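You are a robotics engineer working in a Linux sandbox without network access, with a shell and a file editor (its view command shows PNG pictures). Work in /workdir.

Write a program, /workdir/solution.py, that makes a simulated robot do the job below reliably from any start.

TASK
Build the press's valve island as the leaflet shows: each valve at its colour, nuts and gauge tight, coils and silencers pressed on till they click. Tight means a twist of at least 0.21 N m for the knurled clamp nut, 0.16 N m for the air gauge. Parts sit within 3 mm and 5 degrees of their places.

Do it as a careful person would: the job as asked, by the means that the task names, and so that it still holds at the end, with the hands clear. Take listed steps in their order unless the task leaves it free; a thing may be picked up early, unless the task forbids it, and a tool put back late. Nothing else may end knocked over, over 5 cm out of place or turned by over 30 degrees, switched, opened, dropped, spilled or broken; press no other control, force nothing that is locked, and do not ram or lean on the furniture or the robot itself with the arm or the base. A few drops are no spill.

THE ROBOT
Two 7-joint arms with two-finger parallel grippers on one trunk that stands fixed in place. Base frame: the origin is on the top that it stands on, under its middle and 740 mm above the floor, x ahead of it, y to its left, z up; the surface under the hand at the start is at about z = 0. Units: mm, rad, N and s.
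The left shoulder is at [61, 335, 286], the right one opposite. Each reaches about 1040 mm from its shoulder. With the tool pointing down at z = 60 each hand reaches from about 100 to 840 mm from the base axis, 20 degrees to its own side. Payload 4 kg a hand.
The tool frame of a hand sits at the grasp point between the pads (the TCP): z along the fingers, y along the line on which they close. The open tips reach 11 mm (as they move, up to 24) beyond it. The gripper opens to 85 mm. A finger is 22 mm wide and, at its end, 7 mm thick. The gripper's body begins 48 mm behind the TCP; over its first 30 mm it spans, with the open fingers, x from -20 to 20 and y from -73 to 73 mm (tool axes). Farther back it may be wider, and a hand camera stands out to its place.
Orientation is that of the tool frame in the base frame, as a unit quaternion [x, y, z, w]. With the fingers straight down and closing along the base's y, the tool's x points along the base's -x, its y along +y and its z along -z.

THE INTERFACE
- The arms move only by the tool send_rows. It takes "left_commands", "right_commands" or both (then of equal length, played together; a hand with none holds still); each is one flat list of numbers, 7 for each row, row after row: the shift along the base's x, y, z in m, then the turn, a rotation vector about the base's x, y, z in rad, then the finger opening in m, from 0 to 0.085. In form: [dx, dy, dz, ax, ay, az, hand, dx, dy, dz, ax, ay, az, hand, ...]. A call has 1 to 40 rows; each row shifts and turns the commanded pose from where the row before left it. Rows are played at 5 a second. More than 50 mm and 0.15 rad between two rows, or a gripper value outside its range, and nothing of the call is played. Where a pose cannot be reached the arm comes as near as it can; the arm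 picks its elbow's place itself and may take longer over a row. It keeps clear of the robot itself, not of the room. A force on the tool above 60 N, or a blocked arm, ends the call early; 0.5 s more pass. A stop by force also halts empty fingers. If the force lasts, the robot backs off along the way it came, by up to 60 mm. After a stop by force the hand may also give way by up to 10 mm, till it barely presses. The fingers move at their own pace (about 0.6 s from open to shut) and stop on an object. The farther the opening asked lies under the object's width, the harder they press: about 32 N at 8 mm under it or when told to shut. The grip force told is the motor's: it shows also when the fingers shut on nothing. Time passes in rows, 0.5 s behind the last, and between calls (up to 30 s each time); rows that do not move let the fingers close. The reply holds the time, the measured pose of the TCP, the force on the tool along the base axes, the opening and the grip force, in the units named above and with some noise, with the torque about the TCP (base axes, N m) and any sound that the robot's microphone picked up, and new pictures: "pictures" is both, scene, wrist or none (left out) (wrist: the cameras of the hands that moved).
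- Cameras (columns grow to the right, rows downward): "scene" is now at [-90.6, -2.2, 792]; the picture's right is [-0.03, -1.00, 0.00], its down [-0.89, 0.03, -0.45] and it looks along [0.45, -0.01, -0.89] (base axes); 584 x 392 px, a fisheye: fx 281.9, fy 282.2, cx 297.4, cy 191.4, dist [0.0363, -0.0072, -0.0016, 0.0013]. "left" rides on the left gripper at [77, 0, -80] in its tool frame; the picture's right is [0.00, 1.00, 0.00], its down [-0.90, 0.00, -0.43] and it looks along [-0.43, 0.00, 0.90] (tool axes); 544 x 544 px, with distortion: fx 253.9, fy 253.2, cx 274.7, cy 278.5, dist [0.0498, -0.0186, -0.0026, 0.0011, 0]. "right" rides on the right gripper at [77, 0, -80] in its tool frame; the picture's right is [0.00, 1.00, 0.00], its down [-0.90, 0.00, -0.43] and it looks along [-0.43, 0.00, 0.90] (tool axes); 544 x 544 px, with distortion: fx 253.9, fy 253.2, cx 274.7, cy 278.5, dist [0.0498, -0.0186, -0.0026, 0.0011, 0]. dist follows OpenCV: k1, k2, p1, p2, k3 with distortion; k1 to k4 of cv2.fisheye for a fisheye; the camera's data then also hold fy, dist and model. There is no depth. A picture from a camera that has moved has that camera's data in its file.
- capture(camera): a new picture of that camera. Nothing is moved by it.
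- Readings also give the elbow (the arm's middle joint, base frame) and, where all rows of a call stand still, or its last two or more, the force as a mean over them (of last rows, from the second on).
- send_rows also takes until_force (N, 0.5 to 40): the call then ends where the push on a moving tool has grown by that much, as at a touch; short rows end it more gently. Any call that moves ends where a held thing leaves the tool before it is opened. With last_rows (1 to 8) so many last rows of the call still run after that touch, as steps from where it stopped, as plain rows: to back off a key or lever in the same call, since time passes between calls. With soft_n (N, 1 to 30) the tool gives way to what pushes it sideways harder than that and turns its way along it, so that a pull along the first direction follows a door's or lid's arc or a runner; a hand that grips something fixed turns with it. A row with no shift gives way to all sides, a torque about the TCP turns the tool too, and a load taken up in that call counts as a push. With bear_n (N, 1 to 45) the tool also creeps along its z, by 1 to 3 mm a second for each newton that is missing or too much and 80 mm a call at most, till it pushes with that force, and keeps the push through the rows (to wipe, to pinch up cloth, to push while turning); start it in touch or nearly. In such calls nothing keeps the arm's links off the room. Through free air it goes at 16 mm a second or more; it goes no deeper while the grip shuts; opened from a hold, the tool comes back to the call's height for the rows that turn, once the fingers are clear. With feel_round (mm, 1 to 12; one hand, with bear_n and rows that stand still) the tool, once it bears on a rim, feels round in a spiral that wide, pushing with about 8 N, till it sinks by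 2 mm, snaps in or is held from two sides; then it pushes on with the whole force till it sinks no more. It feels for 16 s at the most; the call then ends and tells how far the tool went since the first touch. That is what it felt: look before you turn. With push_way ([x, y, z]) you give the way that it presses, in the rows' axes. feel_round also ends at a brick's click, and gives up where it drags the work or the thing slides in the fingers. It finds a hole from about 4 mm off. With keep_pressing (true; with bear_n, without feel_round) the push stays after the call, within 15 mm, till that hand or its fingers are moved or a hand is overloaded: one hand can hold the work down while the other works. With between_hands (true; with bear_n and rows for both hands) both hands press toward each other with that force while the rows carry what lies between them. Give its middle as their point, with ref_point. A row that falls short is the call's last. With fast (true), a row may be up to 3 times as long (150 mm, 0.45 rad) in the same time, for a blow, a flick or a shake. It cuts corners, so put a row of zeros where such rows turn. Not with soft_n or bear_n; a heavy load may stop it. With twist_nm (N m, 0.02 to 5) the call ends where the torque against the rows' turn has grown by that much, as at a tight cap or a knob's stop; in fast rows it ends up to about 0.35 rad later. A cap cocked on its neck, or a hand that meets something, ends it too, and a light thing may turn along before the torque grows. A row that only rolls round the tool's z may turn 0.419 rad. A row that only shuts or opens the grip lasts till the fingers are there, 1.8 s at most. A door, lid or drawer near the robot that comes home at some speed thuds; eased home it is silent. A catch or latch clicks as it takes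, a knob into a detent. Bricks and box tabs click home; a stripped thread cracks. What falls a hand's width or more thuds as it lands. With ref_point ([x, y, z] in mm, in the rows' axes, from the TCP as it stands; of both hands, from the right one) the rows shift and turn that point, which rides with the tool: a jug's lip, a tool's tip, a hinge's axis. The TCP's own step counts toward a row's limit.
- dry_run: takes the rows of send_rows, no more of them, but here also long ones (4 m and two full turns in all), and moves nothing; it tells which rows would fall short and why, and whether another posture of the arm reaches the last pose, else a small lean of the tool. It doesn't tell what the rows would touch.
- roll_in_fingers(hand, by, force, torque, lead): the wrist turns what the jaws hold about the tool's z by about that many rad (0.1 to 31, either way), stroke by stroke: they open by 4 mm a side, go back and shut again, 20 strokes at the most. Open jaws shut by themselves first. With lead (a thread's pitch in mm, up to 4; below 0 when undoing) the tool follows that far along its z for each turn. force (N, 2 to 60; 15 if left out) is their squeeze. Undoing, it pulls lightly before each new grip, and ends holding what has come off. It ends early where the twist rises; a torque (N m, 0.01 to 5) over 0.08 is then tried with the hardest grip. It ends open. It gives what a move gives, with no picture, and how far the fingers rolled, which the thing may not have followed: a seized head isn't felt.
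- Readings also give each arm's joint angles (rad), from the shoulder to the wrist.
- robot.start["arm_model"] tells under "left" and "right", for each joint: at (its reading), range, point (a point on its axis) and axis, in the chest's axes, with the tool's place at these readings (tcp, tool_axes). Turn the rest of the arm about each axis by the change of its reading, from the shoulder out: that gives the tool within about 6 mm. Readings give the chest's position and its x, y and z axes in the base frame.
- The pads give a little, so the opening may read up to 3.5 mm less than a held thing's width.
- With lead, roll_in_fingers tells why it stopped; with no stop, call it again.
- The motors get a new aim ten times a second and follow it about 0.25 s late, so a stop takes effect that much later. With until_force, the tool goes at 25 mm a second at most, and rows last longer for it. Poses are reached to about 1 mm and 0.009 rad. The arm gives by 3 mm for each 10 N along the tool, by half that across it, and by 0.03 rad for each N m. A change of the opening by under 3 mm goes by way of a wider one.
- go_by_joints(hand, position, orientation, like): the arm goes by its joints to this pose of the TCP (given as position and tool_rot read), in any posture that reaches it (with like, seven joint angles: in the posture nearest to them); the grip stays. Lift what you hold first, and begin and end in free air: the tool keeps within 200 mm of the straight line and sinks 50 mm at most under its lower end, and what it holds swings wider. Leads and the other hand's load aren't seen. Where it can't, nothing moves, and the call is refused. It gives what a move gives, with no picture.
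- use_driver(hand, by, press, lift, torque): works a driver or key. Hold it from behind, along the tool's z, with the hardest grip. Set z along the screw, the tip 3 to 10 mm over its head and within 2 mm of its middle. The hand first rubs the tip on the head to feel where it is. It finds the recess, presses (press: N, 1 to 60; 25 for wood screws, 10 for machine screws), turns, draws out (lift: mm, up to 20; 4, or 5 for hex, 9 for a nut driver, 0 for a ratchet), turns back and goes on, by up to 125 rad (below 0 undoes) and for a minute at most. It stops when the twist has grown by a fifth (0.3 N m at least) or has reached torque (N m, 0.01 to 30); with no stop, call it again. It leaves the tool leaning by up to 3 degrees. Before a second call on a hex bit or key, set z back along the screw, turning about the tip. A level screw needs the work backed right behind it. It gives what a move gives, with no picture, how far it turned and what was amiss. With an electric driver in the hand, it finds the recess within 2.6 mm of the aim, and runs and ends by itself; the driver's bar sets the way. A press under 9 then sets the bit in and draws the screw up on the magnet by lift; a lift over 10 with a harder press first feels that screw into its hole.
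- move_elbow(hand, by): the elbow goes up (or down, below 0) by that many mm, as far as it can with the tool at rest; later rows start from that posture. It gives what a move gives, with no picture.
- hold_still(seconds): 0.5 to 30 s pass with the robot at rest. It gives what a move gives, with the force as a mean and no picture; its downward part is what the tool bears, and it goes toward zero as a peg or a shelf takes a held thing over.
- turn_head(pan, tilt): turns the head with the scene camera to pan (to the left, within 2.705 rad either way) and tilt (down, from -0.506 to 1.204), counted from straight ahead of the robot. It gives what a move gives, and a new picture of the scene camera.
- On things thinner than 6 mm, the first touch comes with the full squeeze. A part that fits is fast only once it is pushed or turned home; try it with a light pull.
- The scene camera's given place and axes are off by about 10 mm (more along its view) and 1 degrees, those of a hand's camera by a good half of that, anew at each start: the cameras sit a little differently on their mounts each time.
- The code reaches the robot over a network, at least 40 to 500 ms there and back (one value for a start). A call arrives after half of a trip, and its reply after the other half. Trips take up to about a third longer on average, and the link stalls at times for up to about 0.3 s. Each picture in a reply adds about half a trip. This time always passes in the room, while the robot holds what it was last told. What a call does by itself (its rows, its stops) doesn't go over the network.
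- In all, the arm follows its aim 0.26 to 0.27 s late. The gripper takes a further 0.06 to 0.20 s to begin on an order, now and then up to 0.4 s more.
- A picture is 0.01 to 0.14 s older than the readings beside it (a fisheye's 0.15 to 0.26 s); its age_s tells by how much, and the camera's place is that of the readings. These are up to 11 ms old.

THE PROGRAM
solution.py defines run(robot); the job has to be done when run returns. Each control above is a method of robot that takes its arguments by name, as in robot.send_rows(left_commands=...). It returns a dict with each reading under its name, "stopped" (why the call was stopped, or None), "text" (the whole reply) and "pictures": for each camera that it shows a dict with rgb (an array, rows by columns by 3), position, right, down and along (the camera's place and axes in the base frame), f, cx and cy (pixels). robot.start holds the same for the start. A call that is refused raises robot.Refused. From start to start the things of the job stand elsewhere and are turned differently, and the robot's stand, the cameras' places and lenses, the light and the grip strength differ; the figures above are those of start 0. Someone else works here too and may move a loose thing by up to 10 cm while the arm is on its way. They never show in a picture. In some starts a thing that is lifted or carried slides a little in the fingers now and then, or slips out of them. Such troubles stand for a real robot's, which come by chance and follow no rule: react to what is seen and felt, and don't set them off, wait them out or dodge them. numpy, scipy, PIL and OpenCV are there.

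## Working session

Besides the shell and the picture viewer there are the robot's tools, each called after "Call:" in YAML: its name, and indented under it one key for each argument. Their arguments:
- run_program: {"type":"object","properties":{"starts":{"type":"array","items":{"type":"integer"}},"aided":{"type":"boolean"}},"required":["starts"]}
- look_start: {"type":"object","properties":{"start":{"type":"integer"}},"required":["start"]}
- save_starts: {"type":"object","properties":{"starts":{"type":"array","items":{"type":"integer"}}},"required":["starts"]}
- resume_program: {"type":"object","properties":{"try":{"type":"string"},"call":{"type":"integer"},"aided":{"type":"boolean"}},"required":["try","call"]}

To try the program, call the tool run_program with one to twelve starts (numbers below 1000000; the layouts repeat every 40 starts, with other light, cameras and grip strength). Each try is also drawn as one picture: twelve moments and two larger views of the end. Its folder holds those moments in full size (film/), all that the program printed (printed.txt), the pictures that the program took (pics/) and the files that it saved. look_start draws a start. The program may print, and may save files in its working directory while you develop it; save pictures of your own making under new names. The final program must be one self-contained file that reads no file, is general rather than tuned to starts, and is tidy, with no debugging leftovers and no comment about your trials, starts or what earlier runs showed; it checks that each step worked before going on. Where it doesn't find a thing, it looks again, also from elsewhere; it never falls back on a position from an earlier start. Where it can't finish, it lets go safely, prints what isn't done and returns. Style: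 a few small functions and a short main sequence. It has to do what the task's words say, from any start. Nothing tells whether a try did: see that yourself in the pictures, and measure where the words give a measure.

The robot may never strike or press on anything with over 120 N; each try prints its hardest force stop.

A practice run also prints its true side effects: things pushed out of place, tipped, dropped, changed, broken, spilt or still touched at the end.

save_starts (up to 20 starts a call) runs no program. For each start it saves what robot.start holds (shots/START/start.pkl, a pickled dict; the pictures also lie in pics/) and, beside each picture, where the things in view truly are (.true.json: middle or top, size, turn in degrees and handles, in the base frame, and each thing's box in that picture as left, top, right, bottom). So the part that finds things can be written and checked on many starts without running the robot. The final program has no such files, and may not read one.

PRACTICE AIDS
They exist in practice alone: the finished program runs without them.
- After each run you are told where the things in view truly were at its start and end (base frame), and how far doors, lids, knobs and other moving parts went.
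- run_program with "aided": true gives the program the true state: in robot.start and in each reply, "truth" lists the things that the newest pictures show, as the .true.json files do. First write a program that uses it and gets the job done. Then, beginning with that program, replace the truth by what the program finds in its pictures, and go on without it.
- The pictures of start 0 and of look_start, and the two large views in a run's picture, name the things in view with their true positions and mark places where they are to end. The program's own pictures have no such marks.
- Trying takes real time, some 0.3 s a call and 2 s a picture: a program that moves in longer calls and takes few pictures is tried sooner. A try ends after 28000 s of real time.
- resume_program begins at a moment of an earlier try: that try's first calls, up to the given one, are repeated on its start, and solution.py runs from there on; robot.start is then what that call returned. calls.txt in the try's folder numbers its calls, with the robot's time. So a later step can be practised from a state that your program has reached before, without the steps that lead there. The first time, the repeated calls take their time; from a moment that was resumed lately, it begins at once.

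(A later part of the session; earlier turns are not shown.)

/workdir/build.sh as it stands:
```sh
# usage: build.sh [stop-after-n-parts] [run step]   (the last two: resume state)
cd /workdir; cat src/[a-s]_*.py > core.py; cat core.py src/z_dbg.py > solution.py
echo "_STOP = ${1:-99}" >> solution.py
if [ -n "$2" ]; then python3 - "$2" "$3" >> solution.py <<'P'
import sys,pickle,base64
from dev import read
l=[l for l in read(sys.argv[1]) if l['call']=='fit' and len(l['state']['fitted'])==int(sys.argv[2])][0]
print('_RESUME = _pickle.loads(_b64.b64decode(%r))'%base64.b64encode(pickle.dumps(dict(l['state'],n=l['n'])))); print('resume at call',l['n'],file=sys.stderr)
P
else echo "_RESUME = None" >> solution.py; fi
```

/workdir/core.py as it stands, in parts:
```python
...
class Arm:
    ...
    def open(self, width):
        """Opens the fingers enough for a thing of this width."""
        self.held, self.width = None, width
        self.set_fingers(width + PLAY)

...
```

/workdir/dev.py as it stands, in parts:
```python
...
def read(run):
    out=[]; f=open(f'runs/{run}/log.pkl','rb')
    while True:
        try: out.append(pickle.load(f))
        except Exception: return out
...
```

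```bash
cd /workdir && cat src/h_job.py src/z_dbg.py
```

```text
# ---------------------------------------------------------------- getting one's bearings

SIGHTS = [(300, (-0.15, 0), None), (200, (-0.3, 0.4), (0, 1)), (200, (0.1, -0.2), (1, 0)),
          (280, (-0.3, -0.5), (0, -1)), (200, (-0.3, 0.1), (-1, 0))]
LOOKOUTS = level_grid((-290, -120, 120, 350), (-600, -360, -120, 120, 360, 600), 0).reshape(-1, 3)


def find_manifold(bench):
    """Clears the head camera's view and finds the manifold and the leaflet roughly."""
    for arm in bench.arms:
        arm.settle(raised(arm.T, max(0, 330 - arm.T[2, 3])), 30)
        arm.swing(*arm.joints(np.array([arm.T, arm.parking])))
    for pan, tilt in ((0, 1.15), (0.25, 1.0), (-0.25, 1.0), (0, 0.85)):
        view = View(bench.robot.turn_head(pan=pan, tilt=tilt)["pictures"]["scene"])
        manifold = locate_manifold(view)
        leaflet = None if manifold is None else locate_leaflet(view, manifold)
        if leaflet is not None:
            bench.manifold, bench.leaflet = manifold, pose(-manifold[:3, 3]) @ leaflet
            return
    raise Failed("the manifold and its leaflet are not to be seen")


def calibrate(bench, arm):
    """Measures the manifold's pose and how this hand's camera is mounted, from several sides."""
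    sightings = []
    for distance, ray, side in 2 * SIGHTS:
        with bench.trying():
            bench.aim_camera(apply(bench.manifold, np.array([0, 0, TOP]))[0], distance, ray, side, [arm])
            sightings += see_ports(arm.look(), bench.manifold, 18 if sightings else 50)
        if sightings:
            bench.manifold, arm.mount, misfit = adjust(sightings, bench.manifold)
            if len(sightings) >= len(SIGHTS) and misfit < 0.6:
                return
    raise Failed(f"the {arm.name} camera does not show the manifold clearly")


def read_labels(bench):
    """The valves in the order of the colour labels on the manifold's front."""
    labels = apply(bench.manifold, grid((-44.5,), STATIONS, (18, 20, 22))[0])
    for side in ((-1, 0), (-0.8, 0.6), (-0.8, -0.6)):
        with bench.trying():
            bench.aim_camera(labels.mean((0, 1)), 200, (-0.5, 0), side)
            view = bench.look()
            scores = view.sample(view.colours, labels).mean(1)
            order = max(permutations(VALVES), key=lambda order: scores[range(4), order].sum())
            if scores[range(4), order].min() > 0:
                return [VALVES[colour] for colour in order]
    raise Failed("the colour labels cannot be read")


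def search(bench, kind, wanted, near):
    """Looks near this point, and on over the bench till it knows enough parts; each time from another side."""
    bench.searches += 1
    side = turned("z", 2.4 * bench.searches)[:3, 0]
    for place in [near, *sorted(apply(bench.manifold, LOOKOUTS) + 40 * side, key=lambda place: norm(place - near))]:
        with bench.trying():
            bench.aim_camera(place, 340, side=side[:2] / 4)
            doubtful = [thing for thing in bench.observe() if thing.quality < 0.7]
            if doubtful and len(bench.known(kind)) < wanted:
                bench.aim_camera(max(doubtful, key=lambda thing: thing.gain).middle, 200)
                bench.observe()
        if len(bench.known(kind)) >= wanted:
            return


def survey(bench):
    """Looks over the bench around the manifold, from left to right."""
    places = apply(bench.manifold, level_grid((-120, 150), (360, 120, -120, -360), 0))
    for place in places.swapaxes(0, 1).reshape(-1, 3):
        with bench.trying():
            bench.aim_camera(place, 340)
            bench.observe()


# ---------------------------------------------------------------- taking a part and setting it down

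SPOTS = level_grid(np.arange(130, 560, 30), np.arange(-420, 421, 35), 0).reshape(-1, 3)
UNMOVED, SLIDING, SWINGING = np.array([[0.05, 0.05, slide, 0, swing, 0.002]
                                       for slide, swing in ((0.05, 0.002), (3, 0.002), (3, 0.1))])


def settings(kind, grasps, width):
    """The ways to set the part down at the origin: its poses, and for each grasp the hand's pose and the cost."""
    rests = (kind.ways[:, None] @ kind.twins).reshape(-1, 1, 4, 4)
    exact = rests @ grasps
    T = lifted(exact, hand_skin(width), 2)
    drop = (T - exact)[..., 2, 3]
    return rests, T, np.where(drop < 9, 12 * kind.tilt(rests) + awkwardness(T) + drop / 3, np.inf)


@cache
def setting_costs(kind, hold):
    return settings(kind, hold.grasps, hold.width)[2].min(0)


def next_grip(kind, rest):
    """The hand's pose and skin for the grip that is best for standing the part up from this rest."""
    options = []
    for hold in kind.holds:
        skin, T = hand_skin(hold.width), rest @ kind.twins[:, None] @ hold.grasps
        costs = awkwardness(T) + setting_costs(kind, hold) + hold.costs + 99 * (lifted(T, skin, 1.5) - T)[..., 2, 3]
        options.append((costs.min(), T.reshape(-1, 4, 4)[costs.argmin()], skin))
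    return min(options, key=lambda option: option[0])[1:]


def choose_grasp(bench, seat):
    """The best part, arm, width and hand pose: for going straight to the seat, or else by way of the table."""
    options, kind, everything = [], seat.kind, bench.relief()
    reliefs = {thing: bench.relief(without=thing) for thing in bench.known(kind)}
    for hold in kind.holds:
        skin, grasps = hand_skin(hold.width), hold.grasps
        onward = np.minimum(bench.rate(seat.T @ kind.twins[:, None] @ grasps, skin, everything).min(1),
                            8 + setting_costs(kind, hold))
        for thing, relief in reliefs.items():
            T = thing.T @ kind.twins[:, None] @ grasps
            costs = bench.rate(T, skin, relief) + onward[:, None] + hold.costs + 3 * (1 - thing.quality)
            arm, *best = np.unravel_index(costs.argmin(), costs.shape)
            options.append((costs.min(), thing, bench.arms[arm], hold.width, T[*best]))
    if not options or min(cost for cost, *_ in options) == np.inf:
        raise Lost("there is none within reach", options[0][1].middle if options else bench.arm.T[:3, 3])
    return min(options, key=lambda option: option[0])[1:]


def approach(bench, seat):
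    """Brings a hand over a part that it has just seen from close by. Returns the part and the pose to grip it at."""
    seen, sought = [], None
    for attempt in range(8):
        thing, arm, width, goal = choose_grasp(bench, seat)
        sure = thing in seen and norm(thing.middle - sought.middle) < 70
        if sure or (lean(goal) < 0.3 and thing is not sought):
            bench.use(arm)
            arm.open(width)
            bench.travel(hovering(goal, arm.skin()))
        else:
            bench.aim_camera(thing.middle, 200, side=turned("z", 2.4 * attempt)[:2, 0] if attempt else None, arms=[arm])
        if sure:
            return thing, goal
        seen, sought = bench.observe(), thing
    bench.loose = [other for other in bench.loose if other is not thing]
    raise Failed("it is not where it seemed to be")


def pick(bench, thing, goal):
    """Goes down round the part, checks that it is still there, grips and lifts it."""
    arm, grasp = bench.arm, inv(thing.T) @ goal
    arm.settle(hovering(goal, arm.skin()), 1.2)
    arm.settle(goal, 1.5, stride=5, until_force=5)
    seen = examine(in_shade(bench.look()), thing.kind, thing.T, ON_TABLE / 2, reach=7)
    if seen.quality < 0.4 or thing.kind.apart(seen.T, thing.T)[0] > 5:
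        raise Blocked("it has been moved")
    arm.settle(seen.T @ grasp, 1.0, until_force=5)
    offset = apply(inv(arm.T) @ seen.T - inv(grasp), thing.kind.middle)[0]
    arm.grip(Thing(thing.kind, pose(offset * (1, 0, 1)) @ inv(grasp)))
    bench.loose.remove(thing)
    arm.rise()


def follow_held(bench):
    """Looks whether the part has slid up or down or has swung in the fingers, and returns its pose."""
    arm, view = bench.arm, in_shade(bench.look())
    kind, was = arm.held.kind, arm.T @ arm.held.T
    pads = arm.T @ pose((0, 0, fingertip(arm.width) - 4)) @ turned("y", np.arctan2(arm.T[2, 0], arm.T[2, 2]))
    best = examine(view, kind, was, UNMOVED, pads)
    for freedom, swings, margin in ((SLIDING, (0,), 0.08), (SWINGING, (-0.15, 0, 0.15), 0.2)):
        guesses = pads @ pose(grid((0,), (0,), (-8, -4, 0, 4)), grid((0,), swings, (0,))) @ inv(pads) @ was
        moved = max((examine(view, kind, T, freedom, pads) for T in guesses.reshape(-1, 4, 4)), key=lambda t: t.quality)
        if moved.quality > max(best.quality + margin, 0.65):
            best = moved
    arm.held = Thing(kind, inv(arm.T) @ best.T, best.quality)
    return best.T


def choose_spot(bench):
    """The hand's pose that puts the held part down as nearly upright as it can, with room for the next grip."""
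    arm, kind, relief = bench.arm, bench.arm.held.kind, bench.relief()
    rests, T, costs = (values[:, 0] for values in settings(kind, inv(arm.held.T)[None], arm.width))
    arms_in_reach = sum(abs(norm((SPOTS - a.shoulder)[:, :2], axis=1) - 480) < 170 for a in bench.arms)
    merits = relief.room(SPOTS).clip(0, 110) / 25 + 1.5 * arms_in_reach
    spots, ways = np.argsort(-merits)[:100], np.argsort(costs)[:4]
    places = pose(SPOTS[spots] + (0, 0, 2))[:, None] @ YAWS[::2]
    later = [bench.rate(places @ grip, skin, relief).min(0) for grip, skin in (next_grip(kind, r) for r in rests[ways])]
    costs = costs[ways] + np.dstack(later).clip(0, 8) * (kind.tilt(rests[ways]) > 1) - merits[spots, None, None]
    return bench.easiest((places[:, :, None] @ T[ways]).reshape(-1, 4, 4), arm.skin(), relief, [arm], costs.ravel())[1]


def set_down(bench):
    follow_held(bench)
    arm, kind, goal = bench.arm, bench.arm.held.kind, choose_spot(bench)
    bench.travel(hovering(goal, arm.skin()))
    arm.settle(raised(goal, 10), 1.0, stride=5, until_force=5)
    arm.shift(raised(goal, -3), 1.0, until_force=3)
    bench.loose.append(Thing(kind, kind.rested(arm.T @ arm.held.T), 0.7))
    arm.let_go()
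    bench.observe()


# ---------------------------------------------------------------- fitting a part

ON_SEAT = np.array([0.1, 0.1, 3, 0.004, 0.004, 0.004])


@dataclass(eq=False)
class Seat:
    """Where a part goes, and how it is fastened there.

    entry: the height above the seat at which the part meets its pin or hole; thread: the last part of that way, which
    it has to be screwed; slack: how much of that is left for later; started: it is on its thread already; heights:
    the range in which the camera sees it when it sits right."""
    kind: Kind
    T: np.ndarray
    entry: float
    press: float = 0
    torque: float = 0
    lead: float = 0
    thread: float = 0
    slack: float = 0
    started: bool = False
    heights: tuple = (-3, 3)
    tries: int = 0

    def height(self, T):
        return apply(T - self.T, self.kind.middle)[0, 2]

    def bears(self, T, above=0.0, aside=2.0):
        """Whether a part at this pose is on the seat, or by up to so much above it."""
        miss = apply(T - self.T, self.kind.middle)[0]
        return (norm(miss[:2]) < aside and -4 < miss[2] < above + 2.5
                and self.kind.apart(self.T, T)[1] < aside * (0.015 if self.kind is BAR else 0.045))


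def seats_on(manifold, valves):
    """The seats in the leaflet's order. The first nut is tightened last: alone it would lever the bar off."""
    def at(x, y, z):
        return manifold @ pose((x, y, z), (0, 0, -pi / 2))

    def nut(stud, heights=(-3, 2), **how):
        return Seat(NUT, at(*stud, 84), 12, torque=0.3, lead=1.25, thread=7.3, heights=heights, **how)

    return [Seat(GAUGE, at(*GAUGE_PORT, 36), 8, torque=0.22, lead=1.0, thread=3.2, heights=(-3, 2)),
            *(Seat(PLATE, at(0, y, 34), 21) for y in STATIONS),
            *(Seat(kind, at(0, y, 46), 9) for kind, y in zip(valves, STATIONS)),
            Seat(BAR, at(-14, 0, 74), 22),
            nut(STUDS[0], slack=1.1, heights=(-0.7, 2.2)), nut(STUDS[1]), nut(STUDS[0], started=True),
            *(Seat(COIL, at(14, y, 74), 20, press=18, heights=(-3, 4.5)) for y in STATIONS),
            *(Seat(SILENCER, at(*fitting, 36.5), 13.5, press=18, heights=(-3, 4.5)) for fitting in FITTINGS)]


def line_up(bench, seat):
    """Brings the held part to just above its seat."""
    arm = bench.arm
    for _ in range(3):
        goals = seat.T @ seat.kind.twins @ inv(arm.held.T)
        goal = bench.easiest(goals, hand_skin(arm.width), bench.relief(), [arm])[1]
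        bench.travel(hovering(goal, arm.skin()))
        if Seat(seat.kind, arm.T @ arm.held.T, 0).bears(follow_held(bench)):
            break
    goal = seat.kind.twin(seat.T, arm.T @ arm.held.T) @ inv(arm.held.T)
    arm.settle(hovering(goal, arm.skin()), 1.2)
    arm.settle(raised(goal, seat.entry + 5), 0.6, stride=5, until_force=5)


def push_home(bench, seat):
    """Lowers the part till it touches, feels for the way in, and presses. Tells whether it went all the way."""
    arm = bench.arm
    goal = seat.kind.twin(seat.T, arm.T @ arm.held.T) @ inv(arm.held.T)
    arm.shift(raised(goal, -2), 1.5, until_force=4)
    clicked = arm.clicked
    if not clicked and (seat.press or arm.T[2, 3] > goal[2, 3] + seat.thread + 1.5):
        arm.stay(3, bear_n=seat.press or 8, feel_round=3, push_way=[0, 0, -1])
        clicked = arm.clicked
    return clicked or (seat.bears(follow_held(bench), seat.thread, 5) and (not seat.press or arm.tug()))


def insert(bench, seat):
    """Puts the held part on its seat and keeps hold of it."""
    for _ in range(3):
        line_up(bench, seat)
        if push_home(bench, seat):
            return
        bench.arm.rise()
    raise Failed("it does not go onto its seat")


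def screw_home(bench, seat):
    """Screws the held part to its height, if the tool is along its axis. Tells whether that is done."""
    arm, height = bench.arm, seat.height(bench.arm.T @ bench.arm.held.T)
    if lean(arm.T) > 0.05 or norm((arm.T - seat.T)[:2, 3]) > 3:
        arm.let_go()
        return False
    screw = partial(arm.screw, seat.T[:2, 3], seat.lead, seat.torque)
    height = seat.thread if height > seat.thread - 1.5 else height
    seat.tries += 1
    if seat.tries % 3 == 0:
        screw(-seat.lead)
        height += seat.lead
    if seat.slack:
        return not screw(height - seat.slack)
    return screw(max(height, 0), spare=3)


def regrip(bench, seat, T):
    """Grips a part that stands on its seat at this pose, with the tool along its axis."""
    hold = seat.kind.holds[0]
    skin, goals = hand_skin(hold.width), T @ seat.kind.twins[:, None] @ hold.grasps[hold.straight]
    costs = np.tile(hold.costs[hold.straight], len(goals))
    arm, goal = bench.easiest(goals.reshape(-1, 4, 4), skin, bench.relief(), bench.arms, costs)
    bench.use(arm)
    arm.open(hold.width)
    bench.travel(hovering(goal, skin))
    arm.settle(hovering(goal, skin), 1.2)
    arm.settle(goal, stride=5, until_force=5)
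    arm.grip(Thing(seat.kind, inv(goal) @ T))


def find_on_seat(bench, seat):
    """Lets go and looks. Returns the part's pose if it stands on its seat or on the way down to it."""
    bench.arm.let_go()
    for side in (None, (-1, 0), (1, 0)):
        if side or lean(bench.arm.T) > 0.3 or norm((bench.arm.T - seat.T)[:2, 3]) > 20:
            bench.aim_camera(apply(seat.T, seat.kind.middle)[0], 150, (-0.45, 0), side)
        view = bench.look()
        seen = max((examine(view, seat.kind, raised(seat.T, z), ON_SEAT) for z in np.arange(0, seat.entry + 3, 4)),
                   key=lambda thing: thing.quality)
        if seen.quality > 0.5 and seat.bears(seen.T, seat.entry):
            return seen.T
    return None


def fetch(bench, seat, wanted):
    """Picks up a part for this seat; looks for parts first if there are fewer than wanted."""
    bench.arm.rise()
    if bench.arm.held:
        set_down(bench)
    if bench.lost is not None or not bench.known(seat.kind):
        near, bench.lost = bench.arm.T[:3, 3] if bench.lost is None else bench.lost, None
        search(bench, seat.kind, wanted, near * (1, 1, 0))
    pick(bench, *approach(bench, seat))


def fit(bench, seat, wanted):
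    """Fetches a part and fixes it on its seat, trying again when something goes wrong."""
    bench.fitted = [thing for thing in bench.fitted if not np.array_equal(thing.T, seat.T)]
    standing = seat.T if seat.started else None
    for _ in range(20):
        done = at_seat = False
        with bench.trying():
            if standing is None:
                fetch(bench, seat, wanted)
                at_seat = True
                insert(bench, seat)
            else:
                regrip(bench, seat, standing)
                standing, at_seat = None, True
                if not (seat.lead or push_home(bench, seat)):
                    raise Failed("it is stuck on its way down")
            done = not seat.lead or screw_home(bench, seat)
        if at_seat and (done or not bench.arm.held) and bench.over_manifold(bench.arm.T[:3, 3]):
            with bench.trying():
                standing = find_on_seat(bench, seat)
                if done and standing is not None and seat.heights[0] < seat.height(standing) < seat.heights[1]:
                    return bench.fitted.append(Thing(seat.kind, seat.T))
                raise Failed("it does not sit right")
    raise Failed(f"the {seat.kind.name}: {bench.trouble}")


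def get_ready(bench):
    """Finds the manifold, the cameras' mounts and the parts. Returns the seats to be filled."""
    find_manifold(bench)
    for arm in bench.arms[::-1]:
        calibrate(bench, arm)
    seats = seats_on(bench.manifold, read_labels(bench))
    survey(bench)
    return seats


def stand_back(bench):
    """Puts down what is still held and takes the hand away."""
    for _ in range(3):
        with bench.trying():
            bench.arm.rise()
            if bench.arm.held:
                set_down(bench)
    with bench.trying():
        if bench.manifold is not None:
            bench.travel(bench.arm.parking)


def run(robot):
    bench, seats = Bench(robot), None
    try:
        seats = get_ready(bench)
        while seats:
            fit(bench, seats[0], sum(seat.kind is seats[0].kind and not seat.started for seat in seats))
            seats.pop(0)
        print("The valve island is built.")
    except Failed as why:
        print(f"Stopped: {why}. Not fitted:", ", ".join(seat.kind.name for seat in seats) if seats else "every part")
    stand_back(bench)


# ================================================================ development only
import pickle as _pickle, time as _time, traceback as _tb, sys as _sys, base64 as _b64, zlib as _zlib
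_TROUBLES, _SLOW = 16, 650
_KINDS = {k.name: k for k in PARTS + [RACK]}
def _ser(t): return t and (t.kind.name, t.T, t.quality, t.gain, t.shown)
def _des(t): return t and Thing(_KINDS[t[0]], *t[1:])
def _state(b):
    return dict(manifold=b.manifold, leaflet=b.leaflet, rack=_ser(b.rack), loose=[_ser(t) for t in b.loose], fitted=[_ser(t) for t in b.fitted],
                arm=b.arms.index(b.arm), arms=[(a.mount, a.opening, a.width, _ser(a.held)) for a in b.arms])
def _restore(b, d):
    b.manifold, b.leaflet, b.rack, b.arm = d['manifold'], d['leaflet'], _des(d['rack']), b.arms[d['arm']]
    b.loose, b.fitted = [_des(t) for t in d['loose']], [_des(t) for t in d['fitted']]
    for a, x in zip(b.arms, d['arms']): a.mount, a.opening, a.width, a.held = *x[:3], _des(x[3])
def _p(T):
    z = T[:3, 2]; return '(%.1f %.1f %.1f y%.0f t%.0f)' % (*T[:3, 3], np.degrees(np.arctan2(T[1, 0], T[0, 0])), np.degrees(np.arccos(min(abs(z[2]), 1))) * (1 if z[2] > 0 else -1))
class _Proxy:
    def __init__(s, robot, n=0):
        s._r, s.start, s.Refused, s._f, s.n, s.t0 = robot, robot.start, robot.Refused, open('log.pkl', 'wb'), n, _time.time()
        s._t, s.bench, s.t, s.events = open('log.txt', 'w'), None, robot.start['t'], []; s.tfit = s.t
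    def put(s, d): _pickle.dump(d, s._f); s._f.flush()
    def say(s, *a): print(*a, file=s._t, flush=True)
    def __getattr__(s, name):
        def f(**kw):
            if s.t > s.tfit + _SLOW: raise RuntimeError('dev: step too slow')
            try: r = getattr(s._r, name)(**kw)
            except s.Refused as e:
                s.say('   REFUSED', name, str(e)[:100], np.round(kw.get('position', 0)).tolist(), np.round(kw.get('like', 0), 1).tolist()); raise
            s.n += 1; s.t = r['t']; stack = [fr.name for fr in _tb.extract_stack()[:-1] if not fr.name.startswith(('_', '<')) and fr.name not in ('call', 'send', 'run', 'stay')][-4:]
            s.put(dict(call=name, kw=kw, r=r, n=s.n, stack=stack, state=_state(s.bench) if r.get('pictures') else None))
            h = kw.get('hand') or ('left' if 'left_commands' in kw else 'right')
            extra = [l[:110] for l in r['text'].split('\n') if l and not l.startswith(('t:', 'stopped', 'left_', 'right_', 'chest', 'head p', 'pictures', 'left joints', 'right joints', 'truth'))]
            opts = ' '.join('%s=%s' % (k[:5], v) for k, v in kw.items() if 'commands' not in k and k not in ('hand', 'position', 'orientation', 'like', 'pictures', 'push_way'))
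            T = pose(r[h + '_position'], Rotation.from_quat(r[h + '_tool_rot']).as_rotvec())
            s.say('   #%d %.0fs %s %s n%d %s %s F%s g%.1f %s%s%s%s' % (s.n, r['t'], h[0], '.'.join(stack[-2:]), len(kw.get(h + '_commands', [])) // 7, opts, _p(T), np.round(r[h + '_force']).astype(int).tolist(), r[h + '_finger_gap'],
                  'q%s ' % np.round(r[h + '_joint angles'], 1).tolist() if name == 'go_by_joints' else '', (r['stopped'] or '')[-75:], extra or '', ' PIC' if r.get('pictures') else ''))
            return r
        return f
def _hook(name, after, owner=None):
    old = getattr(owner, name) if owner else globals()[name]
    def _w(*a, **k):
        r = old(*a, **k); after(r, *a, **k); return r
    setattr(owner, name, _w) if owner else globals().__setitem__(name, _w)
def _install(p):
    _hook('choose_grasp', lambda r, b, seat: p.say(' plan', r[0].kind.name, _p(r[0].T), 'q%.2f' % r[0].quality, r[1].name, 'w', r[2], _p(r[3])))
    _hook('observe', lambda r, b: p.say(' seen', '; '.join('%s %d,%d t%d q%.2f' % (t.kind.name.replace(' valve', 'V').split()[-1], *t.middle[:2], np.degrees(t.kind.tilt(t.T)), t.quality) for t in r)), Bench)
    _hook('follow_held', lambda r, b: p.say(' held', _p(r), 'q%.2f' % b.arm.held.quality, 'in hand', np.round(apply(b.arm.held.T, b.arm.held.kind.middle)[0], 1).tolist()))
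    _hook('calibrate', lambda r, b, a: p.say(' cal', a.name, _p(b.manifold), a.mount.round(3).tolist()))
    _hook('read_labels', lambda r, b: p.say(' labels', [k.name for k in r]))
    def ex(r, view, kind, T, *a, **k):
        who = _sys._getframe(2).f_code.co_name
        if who in ('pick',): p.say(' exam', who, _p(r.T), 'q%.2f' % r.quality, 'moved', np.round(apply(r.T - T, kind.middle)[0], 1).tolist())
    _hook('examine', ex)
    _hook('find_on_seat', lambda r, b, seat: p.say(' onseat', None if r is None else np.round(apply(r - seat.T, seat.kind.middle)[0], 1).tolist()))
    _hook('find_manifold', lambda r, b: 'truth' in p.start and p.turn_head(pan=2.6, tilt=-0.4))
    oldfit, oldinit, oldtry = fit, Bench.__init__, Bench.trying
    def _fit(b, seat, *a):
        p.say('FIT', len(b.fitted), seat.kind.name, 'call', p.n, 't %.0f' % p.t); p.put(dict(call='fit', n=p.n, r={}, state=_state(b)))
        p.tfit = p.t
        if len(b.fitted) >= _STOP: raise Failed('dev stop')
        return oldfit(b, seat, *a)
    def _init(b, r): oldinit(b, r); p.bench = b
    @contextmanager
    def _trying(b):
        with oldtry(b):
            try: yield
            except Failed as e:
                p.say('TROUBLE', type(e).__name__, e); p.events.append('%d:#%d %s' % (len(b.fitted), p.n, str(e)[:40]))
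                if len(p.events) > _TROUBLES: raise RuntimeError('dev: too many troubles')
                raise
    globals()['fit'], Bench.__init__, Bench.trying = _fit, _init, _trying
    if _RESUME:
        def _ready(b):
            _restore(b, _RESUME); return seats_on(b.manifold, [VALVES[c] for c in (BLUE, RED, GREEN, YELLOW)])[len(b.fitted) + (len(b.fitted) > 12):]
        globals()['get_ready'] = _ready
_run = run
def run(robot):
    p = _Proxy(robot, _RESUME['n'] if _RESUME else 0); _install(p)
    try: _run(p)
    except Exception: print(_tb.format_exc()[-400:] if 'dev:' not in _tb.format_exc() else _tb.format_exc()[-40:]); p.say(_tb.format_exc())
    print(len(p.bench.fitted), 'fitted', p.events[:12]); print('sim %.0f s, real %.0f s, cpu %.0f s, calls %d' % (p.t, _time.time() - p.t0, _time.process_time(), p.n))
```

```bash
cd /workdir && sh build.sh && python3 -c "import ast;ast.parse(open('solution.py').read())" && awk 'length>120' core.py | cut -c1-140
```

```text
    return Kind(name + " valve", [box(21.2, 55.2, 0, 13), box(21.2, 55.2, 13, 28.4, colour), rod(8.4, 28.4, 47.6, GREY, (0, 14))],
    hues[..., YELLOW] = np.where(view.rgb[..., :2].min(2) > 245, np.maximum(hues[..., YELLOW], glaring), hues[..., YELLOW])
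        for corners in sorted((apply(t.T, s.corners) for t in things for s in t.kind.solids), key=lambda c: max(c[:, 2])):
```

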